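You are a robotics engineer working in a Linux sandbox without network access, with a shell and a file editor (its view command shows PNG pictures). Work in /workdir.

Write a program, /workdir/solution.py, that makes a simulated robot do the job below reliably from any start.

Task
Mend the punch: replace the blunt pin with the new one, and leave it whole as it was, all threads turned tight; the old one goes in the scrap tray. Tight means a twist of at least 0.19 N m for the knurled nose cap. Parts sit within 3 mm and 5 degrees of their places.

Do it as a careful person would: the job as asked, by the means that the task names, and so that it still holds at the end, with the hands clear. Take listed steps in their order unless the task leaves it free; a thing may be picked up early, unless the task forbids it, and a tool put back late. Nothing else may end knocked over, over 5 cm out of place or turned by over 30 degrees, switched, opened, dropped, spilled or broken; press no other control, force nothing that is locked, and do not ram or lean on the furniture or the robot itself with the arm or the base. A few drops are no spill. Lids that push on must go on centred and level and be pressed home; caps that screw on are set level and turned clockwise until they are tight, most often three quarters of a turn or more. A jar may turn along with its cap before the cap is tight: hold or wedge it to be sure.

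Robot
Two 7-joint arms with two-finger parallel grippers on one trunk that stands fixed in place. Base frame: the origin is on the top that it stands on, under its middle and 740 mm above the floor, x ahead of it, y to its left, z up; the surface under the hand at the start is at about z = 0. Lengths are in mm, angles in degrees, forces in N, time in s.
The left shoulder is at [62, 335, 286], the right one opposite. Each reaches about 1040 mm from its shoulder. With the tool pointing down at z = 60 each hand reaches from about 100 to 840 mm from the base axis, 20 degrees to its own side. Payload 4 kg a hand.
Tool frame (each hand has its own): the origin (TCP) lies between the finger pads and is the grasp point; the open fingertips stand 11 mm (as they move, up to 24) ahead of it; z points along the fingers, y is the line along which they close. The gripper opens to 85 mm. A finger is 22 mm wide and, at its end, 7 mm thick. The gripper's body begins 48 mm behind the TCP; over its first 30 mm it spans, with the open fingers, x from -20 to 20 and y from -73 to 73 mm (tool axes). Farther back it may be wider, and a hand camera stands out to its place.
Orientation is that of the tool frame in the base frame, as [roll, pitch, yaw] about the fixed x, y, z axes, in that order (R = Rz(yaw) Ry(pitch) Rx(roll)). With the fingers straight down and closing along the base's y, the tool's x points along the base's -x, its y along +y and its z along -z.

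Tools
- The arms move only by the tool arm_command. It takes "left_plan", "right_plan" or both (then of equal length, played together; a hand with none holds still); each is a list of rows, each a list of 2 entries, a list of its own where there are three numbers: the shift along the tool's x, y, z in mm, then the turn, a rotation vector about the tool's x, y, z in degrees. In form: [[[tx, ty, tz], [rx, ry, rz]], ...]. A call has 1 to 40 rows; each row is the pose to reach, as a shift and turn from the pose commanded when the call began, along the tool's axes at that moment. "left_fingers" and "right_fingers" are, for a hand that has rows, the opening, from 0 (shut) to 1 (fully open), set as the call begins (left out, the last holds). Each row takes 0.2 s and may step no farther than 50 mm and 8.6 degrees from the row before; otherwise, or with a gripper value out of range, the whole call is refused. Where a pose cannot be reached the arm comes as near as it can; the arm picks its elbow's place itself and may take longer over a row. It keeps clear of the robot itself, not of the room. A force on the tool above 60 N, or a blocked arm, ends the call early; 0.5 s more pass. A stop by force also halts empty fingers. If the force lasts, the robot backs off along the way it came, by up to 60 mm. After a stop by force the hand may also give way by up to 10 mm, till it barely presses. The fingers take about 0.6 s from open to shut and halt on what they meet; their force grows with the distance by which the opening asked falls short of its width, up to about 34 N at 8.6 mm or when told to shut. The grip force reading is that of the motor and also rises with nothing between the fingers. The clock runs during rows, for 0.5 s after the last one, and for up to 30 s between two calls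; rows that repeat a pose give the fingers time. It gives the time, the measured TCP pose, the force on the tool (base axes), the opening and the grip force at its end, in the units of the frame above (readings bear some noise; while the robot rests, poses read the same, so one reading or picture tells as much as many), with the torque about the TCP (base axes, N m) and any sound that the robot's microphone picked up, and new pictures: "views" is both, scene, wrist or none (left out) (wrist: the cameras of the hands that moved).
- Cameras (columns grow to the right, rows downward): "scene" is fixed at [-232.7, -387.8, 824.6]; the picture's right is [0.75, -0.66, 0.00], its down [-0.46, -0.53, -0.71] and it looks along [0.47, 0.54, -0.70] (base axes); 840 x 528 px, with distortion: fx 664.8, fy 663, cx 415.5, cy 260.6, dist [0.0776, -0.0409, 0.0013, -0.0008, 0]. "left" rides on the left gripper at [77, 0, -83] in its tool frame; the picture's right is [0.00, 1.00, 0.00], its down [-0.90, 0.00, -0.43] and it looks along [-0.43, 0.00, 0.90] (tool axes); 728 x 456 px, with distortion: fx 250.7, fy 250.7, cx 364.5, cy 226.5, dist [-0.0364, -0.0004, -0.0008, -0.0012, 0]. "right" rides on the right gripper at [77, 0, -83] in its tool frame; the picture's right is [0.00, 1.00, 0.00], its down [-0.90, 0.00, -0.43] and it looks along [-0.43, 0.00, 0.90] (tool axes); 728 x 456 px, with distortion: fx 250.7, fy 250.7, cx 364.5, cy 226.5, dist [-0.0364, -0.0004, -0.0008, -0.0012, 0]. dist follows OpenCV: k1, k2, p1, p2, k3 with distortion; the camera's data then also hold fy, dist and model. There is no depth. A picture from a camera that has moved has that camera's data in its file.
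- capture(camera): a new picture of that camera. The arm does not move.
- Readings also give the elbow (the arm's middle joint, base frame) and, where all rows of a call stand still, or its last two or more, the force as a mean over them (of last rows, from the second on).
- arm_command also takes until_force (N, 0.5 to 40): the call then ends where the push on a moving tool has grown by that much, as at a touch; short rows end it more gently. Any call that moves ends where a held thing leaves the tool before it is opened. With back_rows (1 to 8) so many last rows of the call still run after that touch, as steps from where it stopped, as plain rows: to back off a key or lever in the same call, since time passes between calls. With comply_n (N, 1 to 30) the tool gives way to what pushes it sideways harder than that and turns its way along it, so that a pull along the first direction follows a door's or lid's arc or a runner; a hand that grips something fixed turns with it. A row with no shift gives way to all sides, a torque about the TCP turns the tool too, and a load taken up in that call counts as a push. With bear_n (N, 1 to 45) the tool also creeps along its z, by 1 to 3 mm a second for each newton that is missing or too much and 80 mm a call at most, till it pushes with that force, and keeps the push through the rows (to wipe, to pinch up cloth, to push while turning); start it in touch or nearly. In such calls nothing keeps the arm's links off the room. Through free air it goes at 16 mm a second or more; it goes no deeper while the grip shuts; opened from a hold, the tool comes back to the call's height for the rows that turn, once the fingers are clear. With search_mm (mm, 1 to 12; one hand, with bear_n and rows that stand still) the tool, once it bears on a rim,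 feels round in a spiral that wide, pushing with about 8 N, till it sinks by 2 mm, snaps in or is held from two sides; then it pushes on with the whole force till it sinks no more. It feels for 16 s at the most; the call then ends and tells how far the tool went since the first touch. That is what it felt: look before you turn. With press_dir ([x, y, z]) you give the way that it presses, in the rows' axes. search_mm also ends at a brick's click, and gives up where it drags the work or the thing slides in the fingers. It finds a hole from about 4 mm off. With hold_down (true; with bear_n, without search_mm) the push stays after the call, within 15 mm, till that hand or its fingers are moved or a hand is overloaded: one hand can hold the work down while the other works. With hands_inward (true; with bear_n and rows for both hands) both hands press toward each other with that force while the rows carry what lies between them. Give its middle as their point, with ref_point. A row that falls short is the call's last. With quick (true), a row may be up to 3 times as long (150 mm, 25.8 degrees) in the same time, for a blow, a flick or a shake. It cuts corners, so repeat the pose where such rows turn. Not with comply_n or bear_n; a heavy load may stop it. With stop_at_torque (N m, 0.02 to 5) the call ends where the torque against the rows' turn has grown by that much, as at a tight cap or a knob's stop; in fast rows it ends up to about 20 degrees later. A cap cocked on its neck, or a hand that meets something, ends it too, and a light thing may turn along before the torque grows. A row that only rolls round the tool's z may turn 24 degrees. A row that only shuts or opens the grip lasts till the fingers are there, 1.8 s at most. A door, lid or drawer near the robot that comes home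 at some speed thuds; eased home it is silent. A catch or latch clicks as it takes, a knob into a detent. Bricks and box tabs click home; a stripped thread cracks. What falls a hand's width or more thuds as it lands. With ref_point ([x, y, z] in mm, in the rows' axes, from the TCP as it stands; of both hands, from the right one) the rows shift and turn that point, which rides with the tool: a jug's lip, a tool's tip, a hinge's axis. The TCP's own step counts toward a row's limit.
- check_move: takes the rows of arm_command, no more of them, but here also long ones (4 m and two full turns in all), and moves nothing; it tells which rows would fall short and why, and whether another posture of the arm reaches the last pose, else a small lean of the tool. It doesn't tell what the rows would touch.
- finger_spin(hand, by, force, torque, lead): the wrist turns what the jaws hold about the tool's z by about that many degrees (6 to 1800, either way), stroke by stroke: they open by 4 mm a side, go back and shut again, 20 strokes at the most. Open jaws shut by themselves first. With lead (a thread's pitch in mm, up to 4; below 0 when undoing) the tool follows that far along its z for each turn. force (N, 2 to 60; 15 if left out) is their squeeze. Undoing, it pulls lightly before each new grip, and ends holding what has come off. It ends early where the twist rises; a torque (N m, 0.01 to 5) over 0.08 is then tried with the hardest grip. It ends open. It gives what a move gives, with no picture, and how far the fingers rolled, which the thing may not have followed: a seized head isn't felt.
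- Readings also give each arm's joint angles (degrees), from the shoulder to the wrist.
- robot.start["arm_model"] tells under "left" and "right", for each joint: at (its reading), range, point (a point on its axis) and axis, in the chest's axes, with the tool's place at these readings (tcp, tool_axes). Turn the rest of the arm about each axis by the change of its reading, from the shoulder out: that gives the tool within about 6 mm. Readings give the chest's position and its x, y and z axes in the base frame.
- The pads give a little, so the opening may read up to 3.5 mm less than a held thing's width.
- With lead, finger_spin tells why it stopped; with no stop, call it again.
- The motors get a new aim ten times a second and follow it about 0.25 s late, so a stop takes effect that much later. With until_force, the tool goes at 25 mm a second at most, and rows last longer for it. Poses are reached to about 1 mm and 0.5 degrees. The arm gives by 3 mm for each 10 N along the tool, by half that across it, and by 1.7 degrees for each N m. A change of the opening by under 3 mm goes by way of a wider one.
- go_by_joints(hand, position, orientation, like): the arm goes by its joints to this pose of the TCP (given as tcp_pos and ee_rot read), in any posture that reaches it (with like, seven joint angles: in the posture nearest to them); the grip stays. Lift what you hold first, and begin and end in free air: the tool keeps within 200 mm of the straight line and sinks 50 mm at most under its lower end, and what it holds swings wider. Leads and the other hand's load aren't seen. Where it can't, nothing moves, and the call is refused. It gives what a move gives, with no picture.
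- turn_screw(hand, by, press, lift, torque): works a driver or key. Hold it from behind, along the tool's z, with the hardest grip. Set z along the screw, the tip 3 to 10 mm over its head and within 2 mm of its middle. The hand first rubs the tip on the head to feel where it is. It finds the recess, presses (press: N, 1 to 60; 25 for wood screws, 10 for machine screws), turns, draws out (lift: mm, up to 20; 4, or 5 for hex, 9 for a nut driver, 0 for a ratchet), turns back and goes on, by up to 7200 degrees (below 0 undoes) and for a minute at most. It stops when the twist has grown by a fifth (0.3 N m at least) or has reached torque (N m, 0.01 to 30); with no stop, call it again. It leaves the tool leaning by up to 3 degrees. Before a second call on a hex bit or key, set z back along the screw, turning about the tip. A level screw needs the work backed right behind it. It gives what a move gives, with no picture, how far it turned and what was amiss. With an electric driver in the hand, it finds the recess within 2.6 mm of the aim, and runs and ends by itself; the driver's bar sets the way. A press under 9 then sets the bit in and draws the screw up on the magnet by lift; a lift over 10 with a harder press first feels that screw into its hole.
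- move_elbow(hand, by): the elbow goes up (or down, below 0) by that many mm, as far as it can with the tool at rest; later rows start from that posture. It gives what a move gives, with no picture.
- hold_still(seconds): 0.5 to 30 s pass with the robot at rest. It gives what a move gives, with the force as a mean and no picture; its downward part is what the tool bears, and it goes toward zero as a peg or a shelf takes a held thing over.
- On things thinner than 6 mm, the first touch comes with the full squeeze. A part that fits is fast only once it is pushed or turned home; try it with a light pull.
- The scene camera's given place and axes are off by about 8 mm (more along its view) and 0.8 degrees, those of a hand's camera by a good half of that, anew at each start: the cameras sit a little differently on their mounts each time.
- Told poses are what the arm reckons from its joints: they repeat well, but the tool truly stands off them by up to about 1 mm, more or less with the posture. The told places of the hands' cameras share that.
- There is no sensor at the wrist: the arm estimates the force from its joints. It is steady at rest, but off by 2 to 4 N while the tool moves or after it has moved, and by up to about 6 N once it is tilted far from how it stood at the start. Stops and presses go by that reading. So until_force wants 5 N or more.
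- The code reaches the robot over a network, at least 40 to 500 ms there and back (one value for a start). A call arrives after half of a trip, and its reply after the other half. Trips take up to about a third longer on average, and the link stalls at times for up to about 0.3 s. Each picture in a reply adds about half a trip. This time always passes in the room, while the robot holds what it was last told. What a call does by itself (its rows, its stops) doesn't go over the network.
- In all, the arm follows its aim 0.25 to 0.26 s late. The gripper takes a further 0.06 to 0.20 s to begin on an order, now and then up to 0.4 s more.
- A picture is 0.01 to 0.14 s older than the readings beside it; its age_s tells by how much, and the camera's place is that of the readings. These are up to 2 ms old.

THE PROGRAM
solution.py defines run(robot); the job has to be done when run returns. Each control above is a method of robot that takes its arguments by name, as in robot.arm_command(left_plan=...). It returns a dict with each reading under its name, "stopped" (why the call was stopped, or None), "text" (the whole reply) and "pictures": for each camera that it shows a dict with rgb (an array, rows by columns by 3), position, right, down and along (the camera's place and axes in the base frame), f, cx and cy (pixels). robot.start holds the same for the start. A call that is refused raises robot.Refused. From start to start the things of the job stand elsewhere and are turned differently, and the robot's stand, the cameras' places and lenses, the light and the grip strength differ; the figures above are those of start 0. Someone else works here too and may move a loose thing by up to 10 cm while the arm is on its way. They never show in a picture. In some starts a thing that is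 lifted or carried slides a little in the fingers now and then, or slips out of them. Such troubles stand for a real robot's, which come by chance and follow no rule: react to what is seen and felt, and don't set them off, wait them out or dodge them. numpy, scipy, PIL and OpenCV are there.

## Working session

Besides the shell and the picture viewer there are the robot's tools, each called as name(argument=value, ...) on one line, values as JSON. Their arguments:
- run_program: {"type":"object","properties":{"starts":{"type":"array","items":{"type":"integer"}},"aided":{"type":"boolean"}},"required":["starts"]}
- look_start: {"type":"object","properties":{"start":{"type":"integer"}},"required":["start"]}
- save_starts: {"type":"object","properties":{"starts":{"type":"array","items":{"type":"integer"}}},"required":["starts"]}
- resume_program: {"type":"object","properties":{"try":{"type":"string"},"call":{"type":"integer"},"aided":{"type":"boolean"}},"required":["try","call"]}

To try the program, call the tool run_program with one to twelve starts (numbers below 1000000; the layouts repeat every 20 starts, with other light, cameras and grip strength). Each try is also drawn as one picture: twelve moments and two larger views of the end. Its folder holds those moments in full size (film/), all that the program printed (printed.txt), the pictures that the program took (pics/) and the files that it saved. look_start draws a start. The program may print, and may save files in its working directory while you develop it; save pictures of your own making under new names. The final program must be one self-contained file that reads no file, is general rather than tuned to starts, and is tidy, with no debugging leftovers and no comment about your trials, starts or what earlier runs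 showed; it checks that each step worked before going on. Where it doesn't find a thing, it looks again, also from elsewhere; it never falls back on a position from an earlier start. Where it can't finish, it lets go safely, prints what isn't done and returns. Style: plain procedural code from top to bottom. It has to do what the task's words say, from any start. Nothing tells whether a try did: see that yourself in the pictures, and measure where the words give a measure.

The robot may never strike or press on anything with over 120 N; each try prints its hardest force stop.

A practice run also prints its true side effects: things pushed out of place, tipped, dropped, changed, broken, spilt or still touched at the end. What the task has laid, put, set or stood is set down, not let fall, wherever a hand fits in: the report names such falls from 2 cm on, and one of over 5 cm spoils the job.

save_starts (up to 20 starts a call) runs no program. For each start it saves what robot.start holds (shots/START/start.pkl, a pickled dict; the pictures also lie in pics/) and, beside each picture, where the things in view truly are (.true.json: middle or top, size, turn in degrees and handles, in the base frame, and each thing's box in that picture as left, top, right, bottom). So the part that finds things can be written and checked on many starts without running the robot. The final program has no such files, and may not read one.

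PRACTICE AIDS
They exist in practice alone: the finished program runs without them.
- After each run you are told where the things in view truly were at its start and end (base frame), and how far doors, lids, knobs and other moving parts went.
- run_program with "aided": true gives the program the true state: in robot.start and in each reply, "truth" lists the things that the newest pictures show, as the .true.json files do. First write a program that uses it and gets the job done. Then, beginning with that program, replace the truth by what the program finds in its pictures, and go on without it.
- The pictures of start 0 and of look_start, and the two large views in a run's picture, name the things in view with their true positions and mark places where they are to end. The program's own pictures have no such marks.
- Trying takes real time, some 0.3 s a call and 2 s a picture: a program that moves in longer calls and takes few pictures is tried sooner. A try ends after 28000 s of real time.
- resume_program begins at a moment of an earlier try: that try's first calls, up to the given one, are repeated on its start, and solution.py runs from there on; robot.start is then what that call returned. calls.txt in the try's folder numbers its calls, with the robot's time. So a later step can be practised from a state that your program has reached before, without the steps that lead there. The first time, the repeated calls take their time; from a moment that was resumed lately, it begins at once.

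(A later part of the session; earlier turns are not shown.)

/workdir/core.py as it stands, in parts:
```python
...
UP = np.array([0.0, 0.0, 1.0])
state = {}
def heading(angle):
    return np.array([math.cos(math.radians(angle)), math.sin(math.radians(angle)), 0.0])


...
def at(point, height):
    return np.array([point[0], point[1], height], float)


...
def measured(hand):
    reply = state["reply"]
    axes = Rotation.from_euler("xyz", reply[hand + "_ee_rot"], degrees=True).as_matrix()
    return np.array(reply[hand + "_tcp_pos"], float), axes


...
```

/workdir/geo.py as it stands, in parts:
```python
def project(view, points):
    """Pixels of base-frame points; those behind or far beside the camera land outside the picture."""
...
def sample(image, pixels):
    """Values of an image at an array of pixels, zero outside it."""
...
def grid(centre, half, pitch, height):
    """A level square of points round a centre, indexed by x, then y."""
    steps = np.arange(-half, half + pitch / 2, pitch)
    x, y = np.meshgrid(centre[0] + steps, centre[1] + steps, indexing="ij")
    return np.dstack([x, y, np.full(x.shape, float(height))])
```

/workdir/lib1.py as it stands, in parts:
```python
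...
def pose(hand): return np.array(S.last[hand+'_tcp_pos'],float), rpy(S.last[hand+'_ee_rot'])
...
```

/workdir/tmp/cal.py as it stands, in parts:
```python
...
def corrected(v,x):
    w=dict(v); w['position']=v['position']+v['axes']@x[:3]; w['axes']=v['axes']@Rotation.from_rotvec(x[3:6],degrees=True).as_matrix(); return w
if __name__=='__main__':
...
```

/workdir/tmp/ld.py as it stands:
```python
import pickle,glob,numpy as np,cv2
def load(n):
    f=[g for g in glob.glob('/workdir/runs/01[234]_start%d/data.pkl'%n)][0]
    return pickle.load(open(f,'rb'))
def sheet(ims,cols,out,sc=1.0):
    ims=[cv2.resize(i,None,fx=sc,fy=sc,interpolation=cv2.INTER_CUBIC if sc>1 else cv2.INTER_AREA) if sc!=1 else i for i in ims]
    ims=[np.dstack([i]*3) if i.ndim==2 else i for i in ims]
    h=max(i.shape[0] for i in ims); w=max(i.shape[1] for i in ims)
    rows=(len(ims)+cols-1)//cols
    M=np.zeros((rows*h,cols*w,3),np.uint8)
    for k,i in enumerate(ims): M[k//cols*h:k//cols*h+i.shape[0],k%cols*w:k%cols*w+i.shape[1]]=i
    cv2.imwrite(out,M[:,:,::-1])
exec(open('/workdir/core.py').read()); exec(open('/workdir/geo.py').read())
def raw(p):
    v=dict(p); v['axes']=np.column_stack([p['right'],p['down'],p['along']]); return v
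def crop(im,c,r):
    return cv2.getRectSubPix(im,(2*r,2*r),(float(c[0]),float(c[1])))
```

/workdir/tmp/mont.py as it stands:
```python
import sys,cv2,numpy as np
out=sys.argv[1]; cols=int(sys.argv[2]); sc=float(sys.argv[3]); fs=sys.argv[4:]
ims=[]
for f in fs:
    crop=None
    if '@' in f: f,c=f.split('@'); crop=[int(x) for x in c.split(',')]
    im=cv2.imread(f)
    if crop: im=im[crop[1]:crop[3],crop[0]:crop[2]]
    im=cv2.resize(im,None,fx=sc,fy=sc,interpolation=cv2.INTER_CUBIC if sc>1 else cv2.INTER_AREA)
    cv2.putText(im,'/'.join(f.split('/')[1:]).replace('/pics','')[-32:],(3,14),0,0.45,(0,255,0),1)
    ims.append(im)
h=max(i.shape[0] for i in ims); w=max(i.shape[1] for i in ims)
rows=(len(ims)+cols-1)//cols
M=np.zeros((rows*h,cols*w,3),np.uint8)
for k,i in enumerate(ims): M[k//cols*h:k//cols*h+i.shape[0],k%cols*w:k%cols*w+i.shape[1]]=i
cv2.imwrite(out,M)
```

View /workdir/tmp/m0.png

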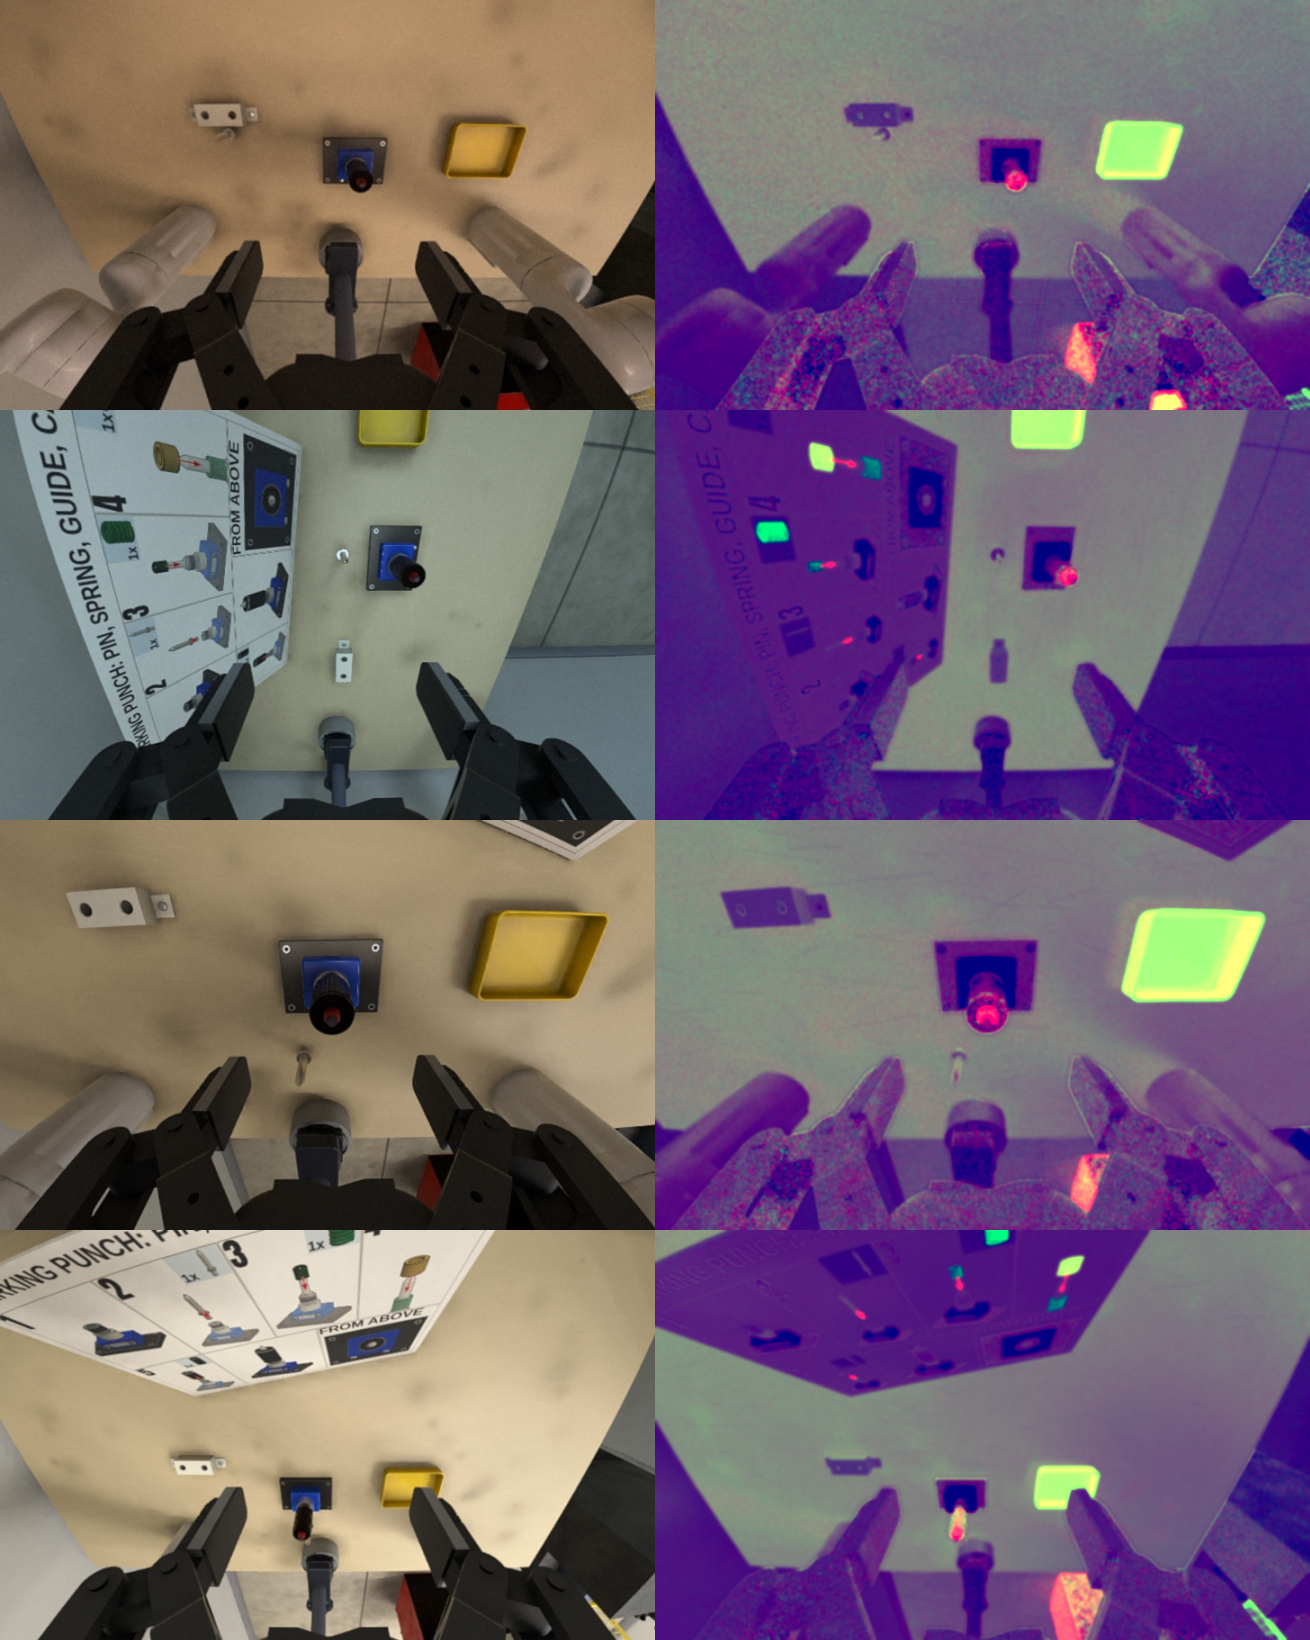

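```bash
cd /workdir && cat > see.py <<'EOF'
# ---------------------------------------------------------------- pictures

def new_view(hand, picture, gap):
    """A hand camera's picture with its told pose and the tool's pose and opening at that moment."""
    view = {key: picture[key] for key in ("rgb", "f", "fy", "cx", "cy", "dist")}
    told = np.column_stack([picture["right"], picture["down"], picture["along"]])
    view.update(hand=hand, told=(np.array(picture["position"], float), told), tool=measured(hand), gap=gap)
    return view


def mounted(view, error):
    """The view with its camera shifted and turned on its mount by six values."""
    position, axes = view["told"]
    return dict(view, position=position + axes @ error[:3], axes=axes @ Rotation.from_rotvec(error[3:6], degrees=True).as_matrix())


def tones(rgb, blur):
    """Red against green, green against blue, and brightness, all as logarithms."""
    logs = np.log(cv2.GaussianBlur(rgb.astype(np.float32), (0, 0), blur) + 12.0)
    return np.dstack([logs[..., 0] - logs[..., 1], logs[..., 1] - logs[..., 2], logs.mean(2)])


def table_hue(views):
    """The commonest bright hue in front of the robot, as one camera sees it."""
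    values = np.concatenate([sample(tones(view["rgb"], 1.5), project(mounted(view, np.zeros(6)), grid((330, 0), 250, 8, 0))).reshape(-1, 3) for view in views])
    hues = values[values[:, 2] > np.percentile(values[:, 2], 90) - 0.6, :2]
    hue = np.median(hues, 0)
    for _ in range(4):
        hue = hues[np.linalg.norm(hues - hue, axis=1) < 0.05].mean(0)
    return hue


def gripper_mask(view):
    """The pixels that the hand's own gripper leaves free."""
    half = view["gap"] / 2.0
    tip = fingertip(view["gap"])
    pad = [(x, y, z) for x in (-12.0, 12.0) for y, z in ((half - 0.5, tip + 1.5), (half + 9.0, tip + 1.5), (half - 0.5, tip - 40.0), (half + 17.0, tip - 30.0))]
    links = [(x, y, z) for x in (-20.0, 20.0) for y, z in ((half + 2.0, tip - 38.0), (half + 30.0, tip - 34.0), (8.0, -70.0), (75.0, -70.0))]
    body = [(x, y, -66.0) for x in (-40.0, 25.0) for y in (-45.0, 45.0)]
    free = np.ones(view["rgb"].shape[:2], np.uint8)
    origin, axes = view["tool"]
    for points in (pad, links, body):
        for side in (-1.0, 1.0):
            pixels = project(view, origin + (np.array(points) * [1.0, side, 1.0]) @ axes.T)
            cv2.fillConvexPoly(free, cv2.convexHull(np.round(pixels).astype(np.int32)), 0)
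    return free.astype(np.float32)


def edge_field(tone):
    """Each pixel's edge direction as a doubled angle, scaled against the contrast around it."""
    weighted = tone * np.float32([2.0, 2.0, 1.0])
    across, along = (cv2.Sobel(weighted, cv2.CV_32F, *order, scale=0.125) for order in ((1, 0), (0, 1)))
    energy = (across ** 2 + along ** 2).sum(2)
    floor = 4.0 * np.percentile(energy, 25) + 0.012 ** 2
    scale = np.sqrt((energy + floor) * (cv2.GaussianBlur(energy, (0, 0), 2.5) + floor))
    return np.dstack([(across ** 2 - along ** 2).sum(2), 2.0 * (across * along).sum(2)]) / scale[..., None]


def read_view(view):
    """The view with its corrected pose, colour masks and edges."""
    view = mounted(view, state["mount"].get(view["hand"], np.zeros(6)))
    free = gripper_mask(view)
    tone = tones(view["rgb"], 1.2)
    tone[..., :2] -= state["hue"][view["hand"]]
    like_table = (np.abs(tone[..., 0]) < 0.07) & (tone[..., 1] > -0.08) & (tone[..., 1] < 0.14) & (free > 0)
    tone[..., 2] -= np.percentile(tone[like_table, 2], 60) if like_table.any() else 5.0
    red, yellow, light = cv2.split(tone)
    masks = {"table": like_table & (light > -0.8),
             "blue": yellow < -0.5,
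             "red": (red > 0.4) & (yellow < 0.25) & (light > -1.7),
             "black": light < -1.05,
             "yellow": (yellow > 0.4) & (red > -0.1) & (light > -0.9),
             "green": (red < -0.3) & (yellow > -0.15),
             "bronze": (yellow > 0.17) & (red > 0.0) & (light > -1.3)}
    view.update({name: mask * free for name, mask in masks.items()})
    view.update(free=free, tone=tone, edges=edge_field(tones(view["rgb"], 0.8)) * free[..., None])
    return view


def share(views, name, points, spread=0):
    """For each point, the share of the views that see it in which it falls on a mask."""
    hits, seen = 0.0, 0.0
    for view in views:
        pixels = project(view, points)
        mask = cv2.dilate(view[name], np.ones((spread, spread))) if spread else view[name]
        hits, seen = hits + sample(mask * view["free"], pixels), seen + sample(view["free"], pixels)
    return hits / np.maximum(seen, min(2.0, len(views)))


# ---------------------------------------------------------------- the punch and the cameras' mounts

def find_punch(views):
    """Where a red tip stands over a black cap over a blue block, or None."""
    def layer(name, height, spread=0):
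        return share(views, name, grid(MAP_CENTRE, MAP_HALF, MAP_PITCH, height), spread)
    blue = ndimage.uniform_filter(layer("blue", 30.0), 15)
    score = ndimage.gaussian_filter(blue * layer("black", 100.0) * layer("red", 129.0, 7), 1.0)
    best = np.unravel_index(score.argmax(), score.shape)
    return (grid(MAP_CENTRE, MAP_HALF, MAP_PITCH, 0.0)[best], score[best]) if score[best] > 0.03 else None


def screw_places(centre, turn):
    return np.array([at(centre, 12.7) + i * 51.0 * heading(turn) + j * 36.0 * heading(turn + 90.0) for i in (-1, 1) for j in (-1, 1)])


def find_screws(views, centre, slack):
    """The plate's turn, and (view number, screw number, pixel) for each of its screws that shows."""
    plane = grid(centre, 95.0, 0.5, 12.7)
    ring = np.exp(-((np.hypot(*np.mgrid[-13:14, -13:14]) * 0.5 - 3.3) / 1.5) ** 2).astype(np.float32)
    matches = []
    for view in views:
        level = sample(cv2.cvtColor(view["rgb"], cv2.COLOR_RGB2GRAY).astype(np.float32), project(view, plane))
        matches.append(cv2.matchTemplate(np.pad(level, 13, mode="edge"), ring, cv2.TM_CCOEFF_NORMED))
    wide = [cv2.GaussianBlur(cv2.dilate(np.maximum(match, 0.0) ** 3, np.ones((slack, slack))), (0, 0), 2.0) for match in matches]

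    def cells(turn):
        return np.round((screw_places(centre, turn) - plane[0, 0])[:, :2] / 0.5).astype(int)

    def votes(image, turn):
        return sum(image[i - 44:i + 45, j - 44:j + 45] for i, j in cells(turn))

    turn = max(np.arange(0.0, 180.0, 1.5), key=lambda angle: sum(votes(image, angle).max() for image in wide))
    sightings = []
    for number, (view, match, image) in enumerate(zip(views, matches, wide)):
        shift = np.array(ndimage.maximum_position(votes(image, turn))) - 44
        for screw, corner in enumerate(cells(turn) + shift - slack):
            i, j = corner + ndimage.maximum_position(match[corner[0]:corner[0] + 2 * slack + 1, corner[1]:corner[1] + 2 * slack + 1])
            if match[i, j] > 0.62:
                middle = np.array(ndimage.center_of_mass(np.maximum(match[i - 3:i + 4, j - 3:j + 4] - match[i, j] + 0.2, 0.0))) - 3.0
                sightings.append((number, screw, project(view, plane[i, j] + 0.5 * at(middle, 0.0))))
    return turn, sightings


def fit_mount(views, centre):
    """The camera's error on its mount and the punch's axis and turn, from the plate's screws, or None."""
    error = np.zeros(6)
    for slack in (13, 7):
        turn, sightings = find_screws([mounted(view, error) for view in views], centre, slack)
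        if len(sightings) < 12:
            return None

        def misfit(values):
            moved, places = [mounted(view, values) for view in views], screw_places(values[6:8], values[8])
            misses = [project(moved[number], places[screw]) - pixel for number, screw, pixel in sightings]
            return np.concatenate(misses + [values[:3] * 0.02, values[3:6] * 0.2])

        fit = optimize.least_squares(misfit, np.r_[error, centre[:2], turn], loss="cauchy", f_scale=0.6, x_scale="jac")
        error, centre, turn = fit.x[:6], at(fit.x[6:8], 0.0), fit.x[8]
    return (error, centre, turn) if np.percentile(np.abs(fit.fun), 80) < 0.8 else None


# ---------------------------------------------------------------- the tray and the room

def find_tray(views, near, half):
    """The middle of the yellow tray and the direction of its long side, or None."""
    plane = grid(near, half, 3.0, 22.0)
    evidence = sum(sample(2.0 * view["yellow"] - view["free"] * (1.0 - view["black"]), project(view, plane)) for view in views)
    evidence = np.pad(np.clip(evidence, -1.0, 1.0), 34)
    offsets = grid((0.0, 0.0), 102.0, 3.0, 0.0)
    best = (0.0, None, None)
    for turn in np.arange(0.0, 180.0, 3.0):
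        outside = np.maximum(np.abs(offsets @ heading(turn)) - 65.0, np.abs(offsets @ heading(turn + 90.0)) - 50.0)
        template = np.where(outside < 12.0, np.clip(-outside / 2.0, -1.0, 1.0), 0.0)
        score = cv2.matchTemplate(evidence, template.astype(np.float32), cv2.TM_CCORR) / np.abs(template).sum()
        best = max(best, (score.max(), at(plane[ndimage.maximum_position(score)], 0.0), turn), key=lambda entry: entry[0])
    return best if best[0] > 0.45 else None


def height_map(views):
    """For each cell of the table, the lowest height at which some view looks through to bare table."""
    masks = [cv2.erode(cv2.morphologyEx(view["table"], cv2.MORPH_CLOSE, np.ones((3, 3))), np.ones((3, 3))) for view in views]
    heights = np.full(grid(MAP_CENTRE, MAP_HALF, MAP_PITCH, 0.0).shape[:2], 300.0)
    for height in (0, 15, 30, 45, 65, 85, 110, 140, 170, 200, 235, 270):
        closed = heights == 300.0
        points = grid(MAP_CENTRE, MAP_HALF, MAP_PITCH, height)[closed]
        through = sum(sample(mask, project(view, points)) for view, mask in zip(views, masks))
        heights[closed] = np.where(through > 0.9, height, 300.0)
    return heights
EOF
cat > consts.py <<'EOF'
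MAP_CENTRE, MAP_HALF, MAP_PITCH = (440.0, 0.0), 560.0, 4.0


def fingertip(gap):
    """How far the fingertips stand ahead of the TCP at an opening."""
    return 24.0 - 13.0 * (gap / 85.0) ** 3
EOF
cat > tmp/ld2.py <<'EOF'
from ld import *
exec(open('/workdir/consts.py').read()); exec(open('/workdir/see.py').read())
def mk(p):
    h=p['hand']; state['reply']={h+'_tcp_pos':p['tcp'][0],h+'_ee_rot':Rotation.from_matrix(p['tcp'][1]).as_euler('xyz',degrees=True)}
    v=new_view(h,p,p['gap']); v['tag']=p['tag']; return v
def setup(n):
    d=load(n); R=[mk(p) for p in d['pics']]
    state['mount']={}; state['hue']={'right':table_hue(R[:4]),'left':table_hue(R[4:8])}
    return d,R
def over(v):
    im=v['rgb'].copy()
    cs,_=cv2.findContours((v['free']<.5).astype(np.uint8),cv2.RETR_LIST,cv2.CHAIN_APPROX_NONE); cv2.drawContours(im,cs,-1,(255,0,255),1)
    return im
EOF
cat > tmp/a.py <<'EOF'
from ld2 import *
import time
ims=[];ov=[];M={}
for n in range(20):
    t0=time.time()
    d,R=setup(n); V=[read_view(v) for v in R[:8]]; t1=time.time()
    k=d['known']; P=np.array(k['knurled nose cap']['centre'],float); T=np.array(k['scrap tray']['centre'],float)
    p,s=find_punch(V); t2=time.time()
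    e,c,turn=fit_mount(R[8:14],p); t3=time.time(); M[n]=(e,c,turn)
    tr=find_tray(V,MAP_CENTRE,MAP_HALF); t4=time.time()
    state['mount']['left']=e; V=[read_view(v) for v in R]
    tr2=find_tray(V[14:15],T,150); tr3=find_tray(V[15:16],T,150)
    H=height_map(V[:14]); t5=time.time()
    f=lambda t: t and '%.2f %s %d'%(t[0],np.round(t[1]-T)[:2],t[2])
    print(n,np.round(p-P)[:2],'%.2f'%s,np.round(c-P,1)[:2],'%.1f'%turn,'|',f(tr),f(tr2),f(tr3),np.round(np.diff([t0,t1,t2,t3,t4,t5]),1))
    ims.append(cv2.applyColorMap((np.sqrt(H/300)*255).astype(np.uint8),cv2.COLORMAP_TURBO)[::-1,::-1,::-1])
    if n in(12,14): ov+=[over(V[6]),over(V[8])]
pickle.dump(M,open('tmp/mounts.pkl','wb'))
sheet(ims,5,'tmp/m0.png',1.0); sheet(ov,2,'tmp/m1.png',0.9)
EOF
python tmp/a.py
```

```text
0 [5. 0.] 0.59 [-0.  -0.7] 89.9 | 0.88 [9. 5.] 87 0.71 [3. 3.] 87 0.52 [ 3. -6.] 90 [0.6 0.1 0.3 0.1 1.2]
1 [3. 0.] 0.59 [0.  0.8] 90.2 | 0.88 [2. 3.] 90 0.75 [3. 3.] 93 0.55 [ 3. -3.] 90 [0.4 0.1 0.2 0.1 0.9]
2 [ 9. -4.] 0.58 [ 0.3 -0.7] 90.0 | 0.86 [6. 0.] 93 0.78 [0. 0.] 90 0.55 [ 0. -9.] 93 [0.4 0.1 0.3 0.1 0.9]
3 [7. 2.] 0.51 [0.  0.8] 90.0 | 0.86 [7. 2.] 90 0.78 [0. 3.] 90 0.56 [  3. -12.] 87 [0.4 0.1 0.2 0.1 0.9]
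4 [ 1. -6.] 0.56 [0.1 0.5] 89.8 | 0.90 [-3. -3.] 90 0.74 [0. 0.] 90 0.56 [ 3. -6.] 90 [0.4 0.1 0.2 0.1 0.9]
5 [ 5. -6.] 0.54 [0.9 1.1] 90.0 | 0.91 [6. 0.] 90 0.69 [3. 3.] 90 0.54 [ 3. -3.] 90 [0.4 0.1 0.3 0.1 0.9]
6 [ 9. -4.] 0.58 [0.3 0.8] 90.1 | 0.89 [6. 2.] 90 0.76 [0. 0.] 90 0.55 [ 3. -6.] 87 [0.4 0.1 0.3 0.1 0.9]
7 [ 1. -2.] 0.54 [ 1.2 -1.1] 89.9 | 0.80 [ 0. -3.] 90 0.74 [ 3. -3.] 93 0.55 [ 3. -6.] 87 [0.4 0.1 0.2 0.1 0.9]
8 [ 7. -2.] 0.60 [-0.5  0.2] 90.1 | 0.82 [2. 2.] 93 0.78 [0. 0.] 90 0.57 [-3. -9.] 96 [0.4 0.1 0.3 0.1 0.9]
9 [11. -4.] 0.45 [-0.9  0.7] 90.0 | 0.81 [13.  0.] 93 0.83 [0. 3.] 90 0.54 [ 0. -9.] 93 [0.4 0.1 0.3 0.1 0.9]
10 [ 3. 10.] 0.52 [-1.2  0.4] 89.8 | 0.75 [ 5. 14.] 93 0.82 [0. 0.] 90 0.54 [  0. -15.] 87 [0.4 0.1 0.3 0.1 0.9]
11 [2. 1.] 0.57 [-0.1 -0.3] 0.0 | None 0.76 [0. 0.] 0 0.56 [9. 0.] 3 [0.4 0.1 0.2 0.1 0.9]
12 [ 5. -6.] 0.63 [-0.7 -0.9] 89.8 | 0.81 [ 0. -2.] 93 0.68 [0. 3.] 87 0.56 [ 3. -6.] 90 [0.4 0.1 0.2 0.1 0.9]
13 [ 9. -2.] 0.60 [0.1 0.4] 90.1 | 0.77 [ 6. -2.] 87 0.77 [0. 0.] 90 0.49 [ -6. -18.] 96 [0.4 0.1 0.2 0.1 0.9]
14 [1. 2.] 0.38 [-0.2  1.3] 90.2 | 0.85 [3. 7.] 93 0.76 [0. 3.] 90 0.51 [  0. -12.] 87 [0.4 0.1 0.2 0.1 0.9]
15 [7. 0.] 0.43 [-0.3  0.3] 90.0 | 0.88 [1. 3.] 90 0.79 [0. 0.] 90 0.55 [-12.   0.] 3 [0.4 0.1 0.2 0.1 0.9]
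16 [5. 0.] 0.66 [ 0.6 -0.5] 90.1 | 0.82 [3. 5.] 87 0.79 [0. 0.] 90 0.56 [ 3. -6.] 90 [0.4 0.1 0.2 0.1 0.9]
17 [7. 2.] 0.53 [-0.2  0.2] 90.3 | 0.78 [ 4. -1.] 90 0.82 [0. 0.] 90 0.57 [ 0. -9.] 93 [0.4 0.1 0.2 0.1 0.9]
18 [9. 2.] 0.56 [ 0.5 -0.8] 90.1 | 0.87 [6. 7.] 90 0.76 [3. 0.] 93 0.53 [ 3. -9.] 87 [0.4 0.1 0.3 0.1 0.8]
19 [5. 2.] 0.62 [-0.1  1.7] 90.1 | 0.79 [0. 5.] 87 0.84 [0. 3.] 90 0.53 [ 0. -9.] 87 [0.4 0.1 0.2 0.1 0.9]
```

View /workdir/tmp/m0.png

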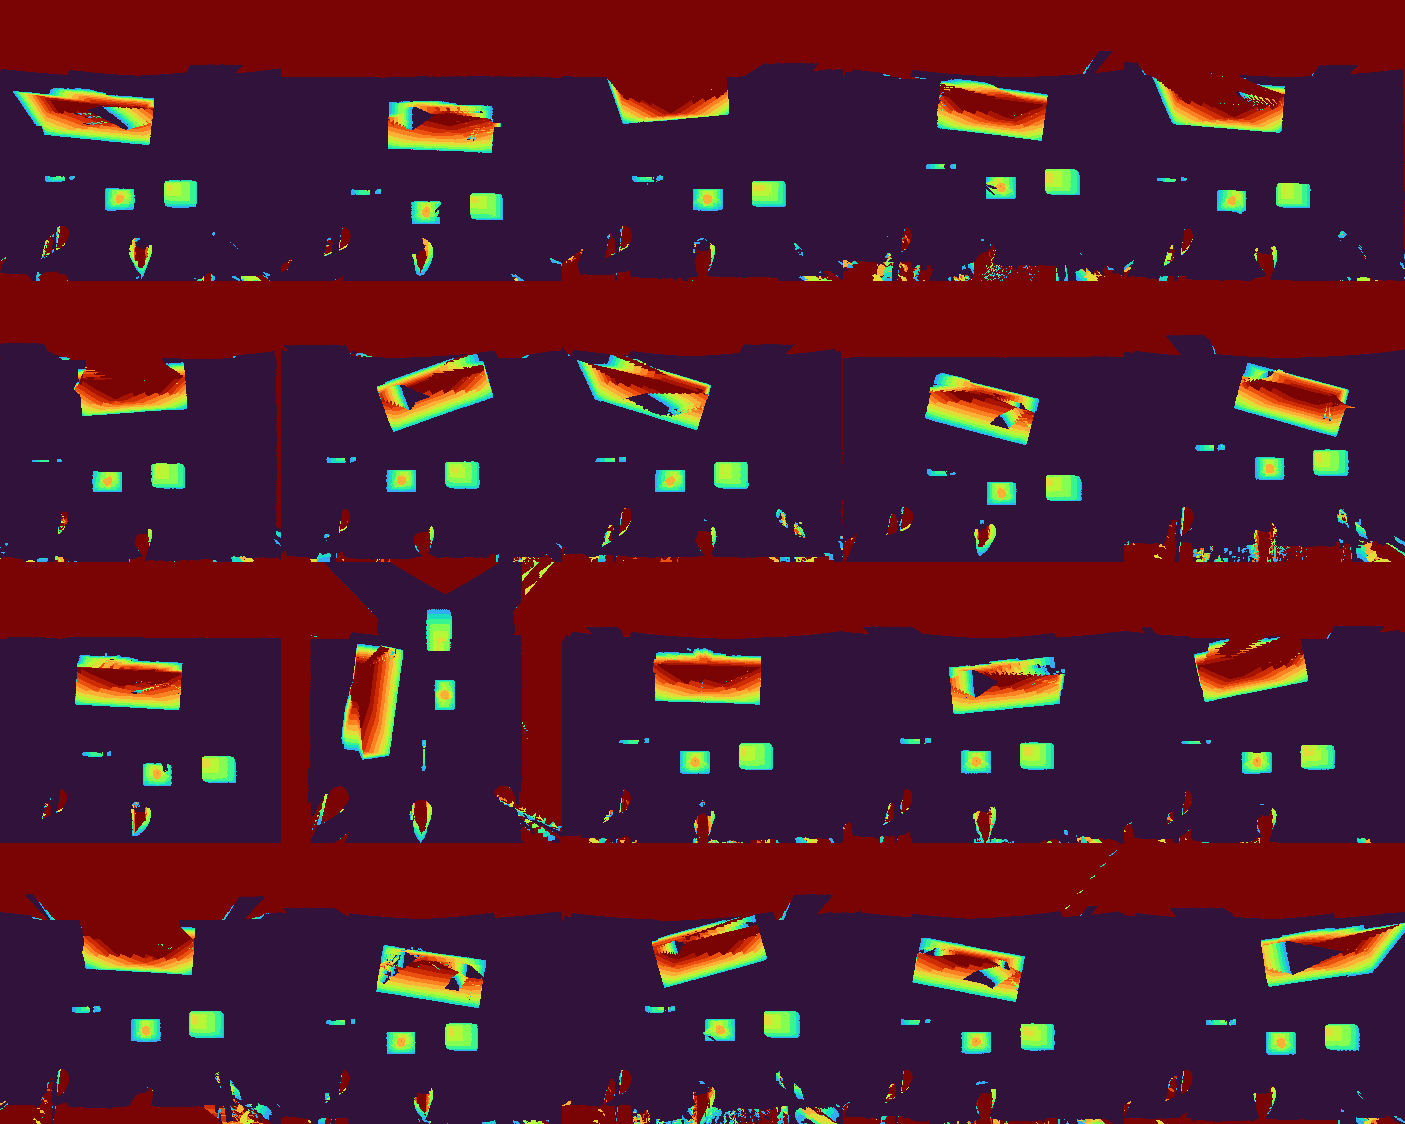

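View /workdir/tmp/m1.png

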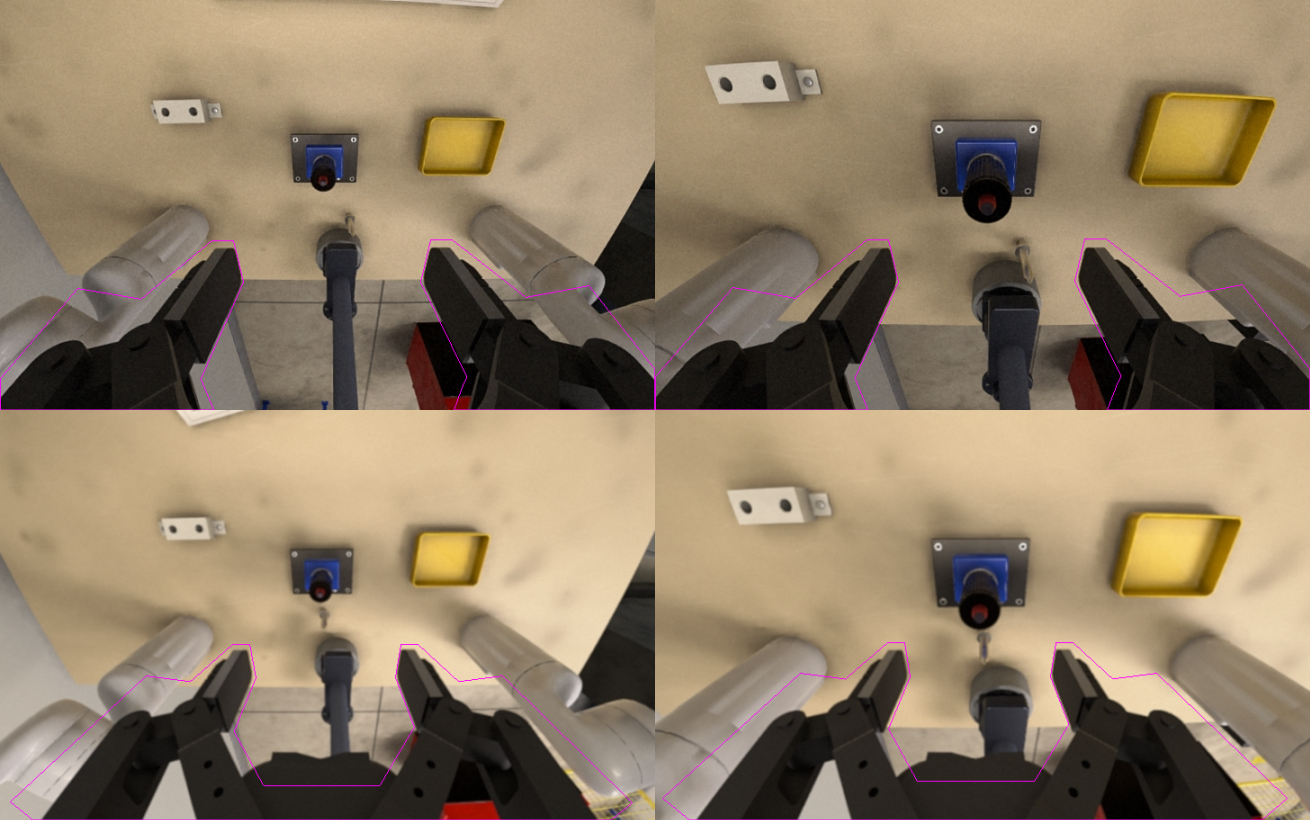

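```bash
cd /workdir && python - <<'EOF'
s=open('see.py').read()
s=s.replace("body = [(x, y, -66.0) for x in (-40.0, 25.0) for y in (-45.0, 45.0)]","body = [(x, y, -48.0) for x in (-40.0, 30.0) for y in (-38.0, 38.0)]")
s=s.replace("""        through = sum(sample(mask, project(view, points)) for view, mask in zip(views, masks))
        heights[closed] = np.where(through > 0.9, height, 300.0)
    return heights
""","""        pixels = [project(view, points) for view in views]
        through = sum(sample(mask, place) for mask, place in zip(masks, pixels))
        seen = sum(sample(view["free"], place) for view, place in zip(views, pixels))
        heights[closed] = np.where(through > np.clip(0.4 * seen, 0.9, 2.5), height, 300.0)
    return ndimage.grey_closing(heights, 5)
""")
open('see.py','w').write(s)
EOF
cat > parts.py <<'EOF'
# ---------------------------------------------------------------- loose parts, as solids of revolution

def outline(name, foot, axis, eye):
    """Points on a part's visible edges, and the edges' directions, as seen from a place."""
    part = PARTS[name]
    stations, radii = np.array(part["profile"], float).T
    side = np.cross(axis, foot + axis * stations[-1] / 2 - eye + 1e-3)
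    side /= np.linalg.norm(side)
    front = np.cross(axis, side)
    points, tangents = [], []
    for station in np.arange(2.0, stations[-1] - 1.0, 4.0):
        radius = np.interp(station, stations, radii)
        slope = (np.interp(station + 0.2, stations, radii) - radius) / 0.2
        for sign in (-1.0, 1.0):
            points.append(foot + station * axis + sign * radius * side)
            tangents.append(axis + sign * slope * side)
    for station, radius in part["rims"]:
        for angle in np.linspace(0.0, 2 * np.pi, 20, endpoint=False):
            points.append(foot + station * axis + radius * (np.cos(angle) * side + np.sin(angle) * front))
            tangents.append(np.cos(angle) * front - np.sin(angle) * side)
    points, tangents = np.array(points), np.array(tangents)
    toward = (eye - points) / np.linalg.norm(eye - points, axis=1, keepdims=True)
    probes = points[:, None] + np.array([1.5, 3.0, 6.0, 10.0, 15.0, 22.0, 32.0, 45.0])[:, None] * toward[:, None] - foot
    along = probes @ axis
    inside = np.linalg.norm(probes - along[..., None] * axis, axis=2) < np.interp(along, stations, radii, 0.0, 0.0) - 0.5
    shown = ~inside.any(1)
    return points[shown], tangents[shown]


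def match(name, views, foot, axis, shifts):
    """How well a part's edges and colour agree with the views, for each shift of a pose."""
    part = PARTS[name]
    total, weight = 0.0, 0.0
    for view in views:
        points, tangents = outline(name, foot, axis, view["position"])
        run = project(view, points + 0.5 * tangents) - project(view, points)
        double = 2.0 * np.arctan2(run[:, 1], run[:, 0])
        pixels = project(view, points + shifts[:, None])
        edges, free = sample(view["edges"], pixels), sample(view["free"], pixels).mean(1)
        total += -(edges[..., 0] * np.cos(double) + edges[..., 1] * np.sin(double)).mean(1)
        weight += free
        if part["colour"]:
            middle = foot + axis * part["length"] / 2
            total += 0.5 * (sample(view[part["colour"]], project(view, middle + 0.75 * (points - middle) + shifts[:, None])).mean(1) - 0.6 * free)
    return total / np.maximum(weight, 0.6 * len(views))


def resting(name, point, direction):
    """Foot and axis of a part whose marked place is over a point: standing, or lying in a direction."""
    part = PARTS[name]
    if direction is None:
        return at(point, 0.0), UP
    axis = heading(direction) * math.cos(math.radians(part["droop"])) - UP * math.sin(math.radians(part["droop"]))
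    return at(point, part["radius"]) - part["mark"] * axis, axis


def best_rest(name, views, point, directions, half, pitch):
    """The best match round a point among some ways of resting: score, point and direction."""
    shifts = grid((0.0, 0.0), half, pitch, 0.0).reshape(-1, 3)
    scores = np.array([match(name, views, *resting(name, point, direction), shifts) for direction in directions])
    way, shift = np.unravel_index(scores.argmax(), scores.shape)
    return scores[way, shift], at(point, 0.0) + shifts[shift], directions[way]


def refine_rest(name, views, point, direction, half):
    """A resting pose made exact by finer and finer searches."""
    for reach, pitch, swing in ((half, max(1.0, half / 8.0), 4.0), (1.5, 0.3, 1.0)):
        directions = [None] if direction is None else direction + swing * np.arange(-3, 4)
        score, point, direction = best_rest(name, views, point, directions, reach, pitch)
    return score, point, direction


def likely_points(name, views, near, half):
    """Places where a part's colour shows, or for bare steel anything small and unlike the table."""
    part = PARTS[name]
    for view in views:
        if "odd" not in view:
            ground = cv2.medianBlur(np.clip(128.0 + view["tone"] * [150, 150, 50], 0, 255).astype(np.uint8), 31)
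            view["odd"] = np.minimum(np.linalg.norm((view["tone"] - (ground - 128.0) / [150, 150, 50]) / [0.15, 0.15, 0.5], axis=2), 1.0).astype(np.float32)
    plane = grid(near, half, 3.0, 15.0)
    layers = [ndimage.gaussian_filter(share(views, part["colour"] or "odd", plane + UP * rise), 2.0) for rise in (-5.0, 7.0)]
    evidence = np.maximum(*layers)
    evidence *= sample(state["open"], ((plane - grid(MAP_CENTRE, MAP_HALF, MAP_PITCH, 0.0)[0, 0]) / MAP_PITCH)[..., 1::-1])
    peaks = np.argwhere((evidence == ndimage.maximum_filter(evidence, 7)) & (evidence > 0.12))
    return [plane[i, j] for i, j in sorted(peaks, key=lambda cell: -evidence[tuple(cell)])[:24]]
EOF
cat >> consts.py <<'EOF'


PARTS = {
    "new pin": dict(profile=[(0, 6), (19, 6), (19.01, 10.5), (23, 10.5), (23.01, 6), (68, 6), (80, 0.8)], rims=[(19, 10.5), (23, 10.5)], length=80.0, radius=10.5, mark=21.0, droop=5.5, colour=None),
}
EOF
cat >> tmp/ld2.py <<'EOF'
exec(open('/workdir/parts.py').read())
MOUNT=pickle.load(open('/workdir/tmp/mounts.pkl','rb'))
EOF
cat > tmp/a.py <<'EOF'
from ld2 import *
import time
ims=[]
for n in range(20):
    d,R=setup(n); state['mount']['left']=MOUNT[n][0]; V=[read_view(v) for v in R[:14]]
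    k=d['known']; P=MOUNT[n][1]; T=np.array(k['new pin']['centre'],float)
    H=height_map(V); 
    ims.append(cv2.applyColorMap((np.sqrt(H/300)*255).astype(np.uint8),cv2.COLORMAP_TURBO)[::-1,::-1,::-1])
    state['open']=(~ndimage.binary_opening(H>0,np.ones((9,9)))).astype(np.float32)
    L=V[4:]; t0=time.time()
    C=likely_points('new pin',L,P,400); t1=time.time()
    S=[refine_rest('new pin',L,c,None,9) for c in C]; t2=time.time()
    o=np.argsort([-s[0] for s in S])
    print(n,len(C),'rank',int(np.argmin([np.linalg.norm((c-T)[:2]) for c in C])),[('%.2f'%S[i][0],np.round(S[i][1]-T,1)[:2].tolist()) for i in o[:3]],np.round([t1-t0,t2-t1],1))
sheet(ims,5,'tmp/m0.png',1.0)
EOF
python tmp/a.py
```

```text
0 24 rank 15 [('0.48', [-0.1, -0.0]), ('0.28', [157.5, -191.6]), ('0.18', [180.3, 210.9])] [0.4 0.7]
1 24 rank 4 [('0.66', [0.5, 0.6]), ('0.26', [-166.5, 48.8]), ('0.18', [52.9, -128.2])] [0.3 0.7]
2 24 rank 9 [('0.67', [-0.1, -1.5]), ('0.31', [13.8, -420.1]), ('0.28', [-70.2, -420.5])] [0.3 0.7]
3 24 rank 5 [('0.76', [0.1, 0.9]), ('0.30', [-29.5, -259.0]), ('0.29', [54.5, -259.0])] [0.3 0.7]
4 24 rank 5 [('0.56', [-0.3, 0.4]), ('0.30', [117.8, -151.5]), ('0.30', [118.0, -151.7])] [0.3 0.7]
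5 24 rank 16 [('0.75', [0.9, 1.3]), ('0.31', [174.9, -181.2]), ('0.31', [174.6, -181.0])] [0.3 0.7]
6 24 rank 2 [('0.69', [0.3, 0.7]), ('0.23', [113.1, -113.7]), ('0.21', [250.0, 96.3])] [0.3 0.7]
7 24 rank 8 [('0.84', [1.8, -0.8]), ('0.32', [-15.3, -261.5]), ('0.23', [-18.0, -254.6])] [0.3 0.7]
8 24 rank 12 [('0.65', [-0.6, -0.2]), ('0.30', [-103.0, -387.3]), ('0.23', [-0.7, -312.8])] [0.3 0.7]
9 24 rank 9 [('0.86', [-1.4, 1.1]), ('0.27', [93.2, -220.8]), ('0.25', [189.7, -235.8])] [0.3 0.7]
10 24 rank 10 [('0.67', [-1.2, 0.3]), ('0.30', [-112.7, -246.7]), ('0.26', [-95.7, -176.7])] [0.3 0.7]
11 24 rank 6 [('0.75', [-0.6, -0.1]), ('0.27', [177.0, -111.8]), ('0.25', [171.4, -28.9])] [0.3 0.7]
12 24 rank 15 [('0.75', [-0.7, -0.2]), ('0.29', [-93.1, 48.5]), ('0.26', [105.8, -133.4])] [0.3 0.7]
13 24 rank 10 [('0.75', [-0.1, 0.3]), ('0.34', [54.6, -290.8]), ('0.25', [71.4, -306.0])] [0.3 0.6]
14 24 rank 10 [('0.67', [0.1, 1.0]), ('0.32', [155.4, -184.6]), ('0.27', [74.3, -180.2])] [0.3 0.6]
15 24 rank 6 [('0.71', [-0.1, 0.4]), ('0.29', [31.4, -338.2]), ('0.23', [127.5, -354.7])] [0.3 0.6]
16 24 rank 9 [('0.71', [0.7, -0.3]), ('0.23', [-82.9, -279.4]), ('0.19', [17.6, -290.9])] [0.3 0.7]
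17 24 rank 3 [('0.60', [-0.3, -0.1]), ('0.29', [-1.7, -261.4]), ('0.23', [99.4, -272.2])] [0.3 0.7]
18 24 rank 5 [('0.74', [0.5, -0.9]), ('0.24', [161.1, -292.9]), ('0.22', [24.4, -298.3])] [0.3 0.6]
19 24 rank 5 [('0.22', [63.5, -500.9]), ('0.21', [209.1, -257.3]), ('0.19', [-52.1, -512.8])] [0.3 0.6]
```

View /workdir/tmp/m0.png

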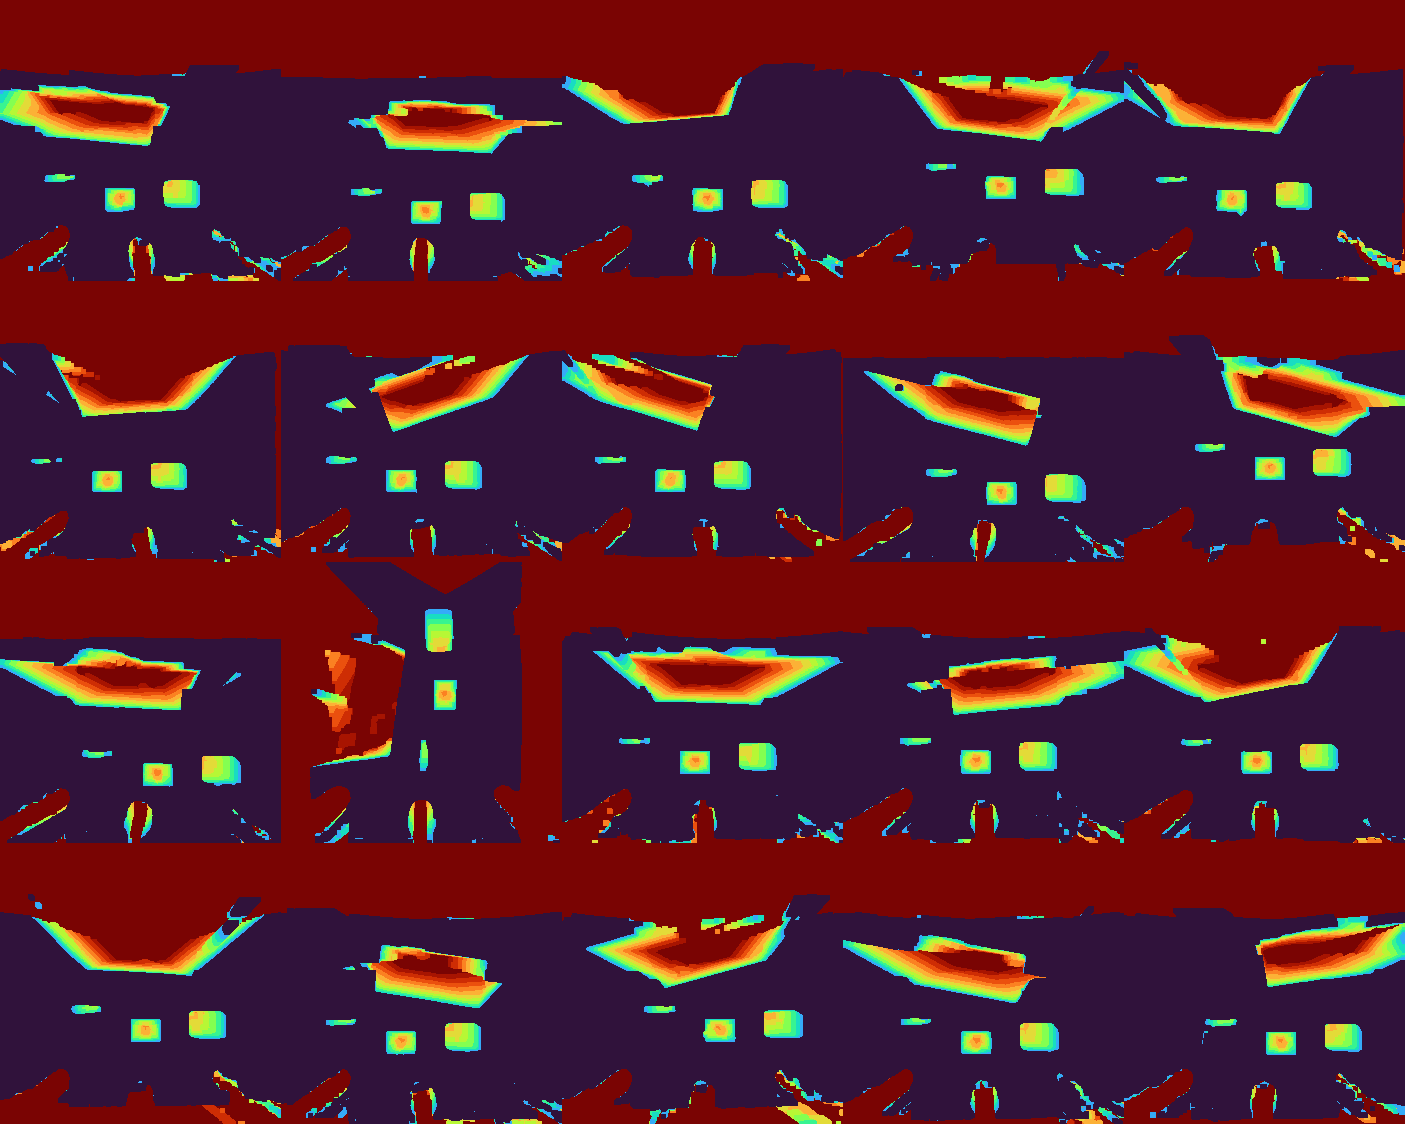

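```bash
cd /workdir && ls runs/014_start12/film runs/008_start0/film | head -40 && python tmp/mont.py tmp/m0.png 2 0.85 $(ls runs/014_start12/film/* | sed -n '8p;11p') $(ls runs/007_start0/film/* | sed -n '8p;11p')
```

```text
runs/008_start0/film:
00_137s.png
01_154s.png
02_163s.png
03_183s.png
04_205s.png
05_229s.png
06_244s.png
07_275s.png
08_317s.png
09_354s.png
10_373s.png
11_394s.png

runs/014_start12/film:
00_0s.png
01_11s.png
02_19s.png
03_25s.png
04_32s.png
05_37s.png
06_43s.png
07_51s.png
08_57s.png
09_64s.png
10_71s.png
11_71s.png
```

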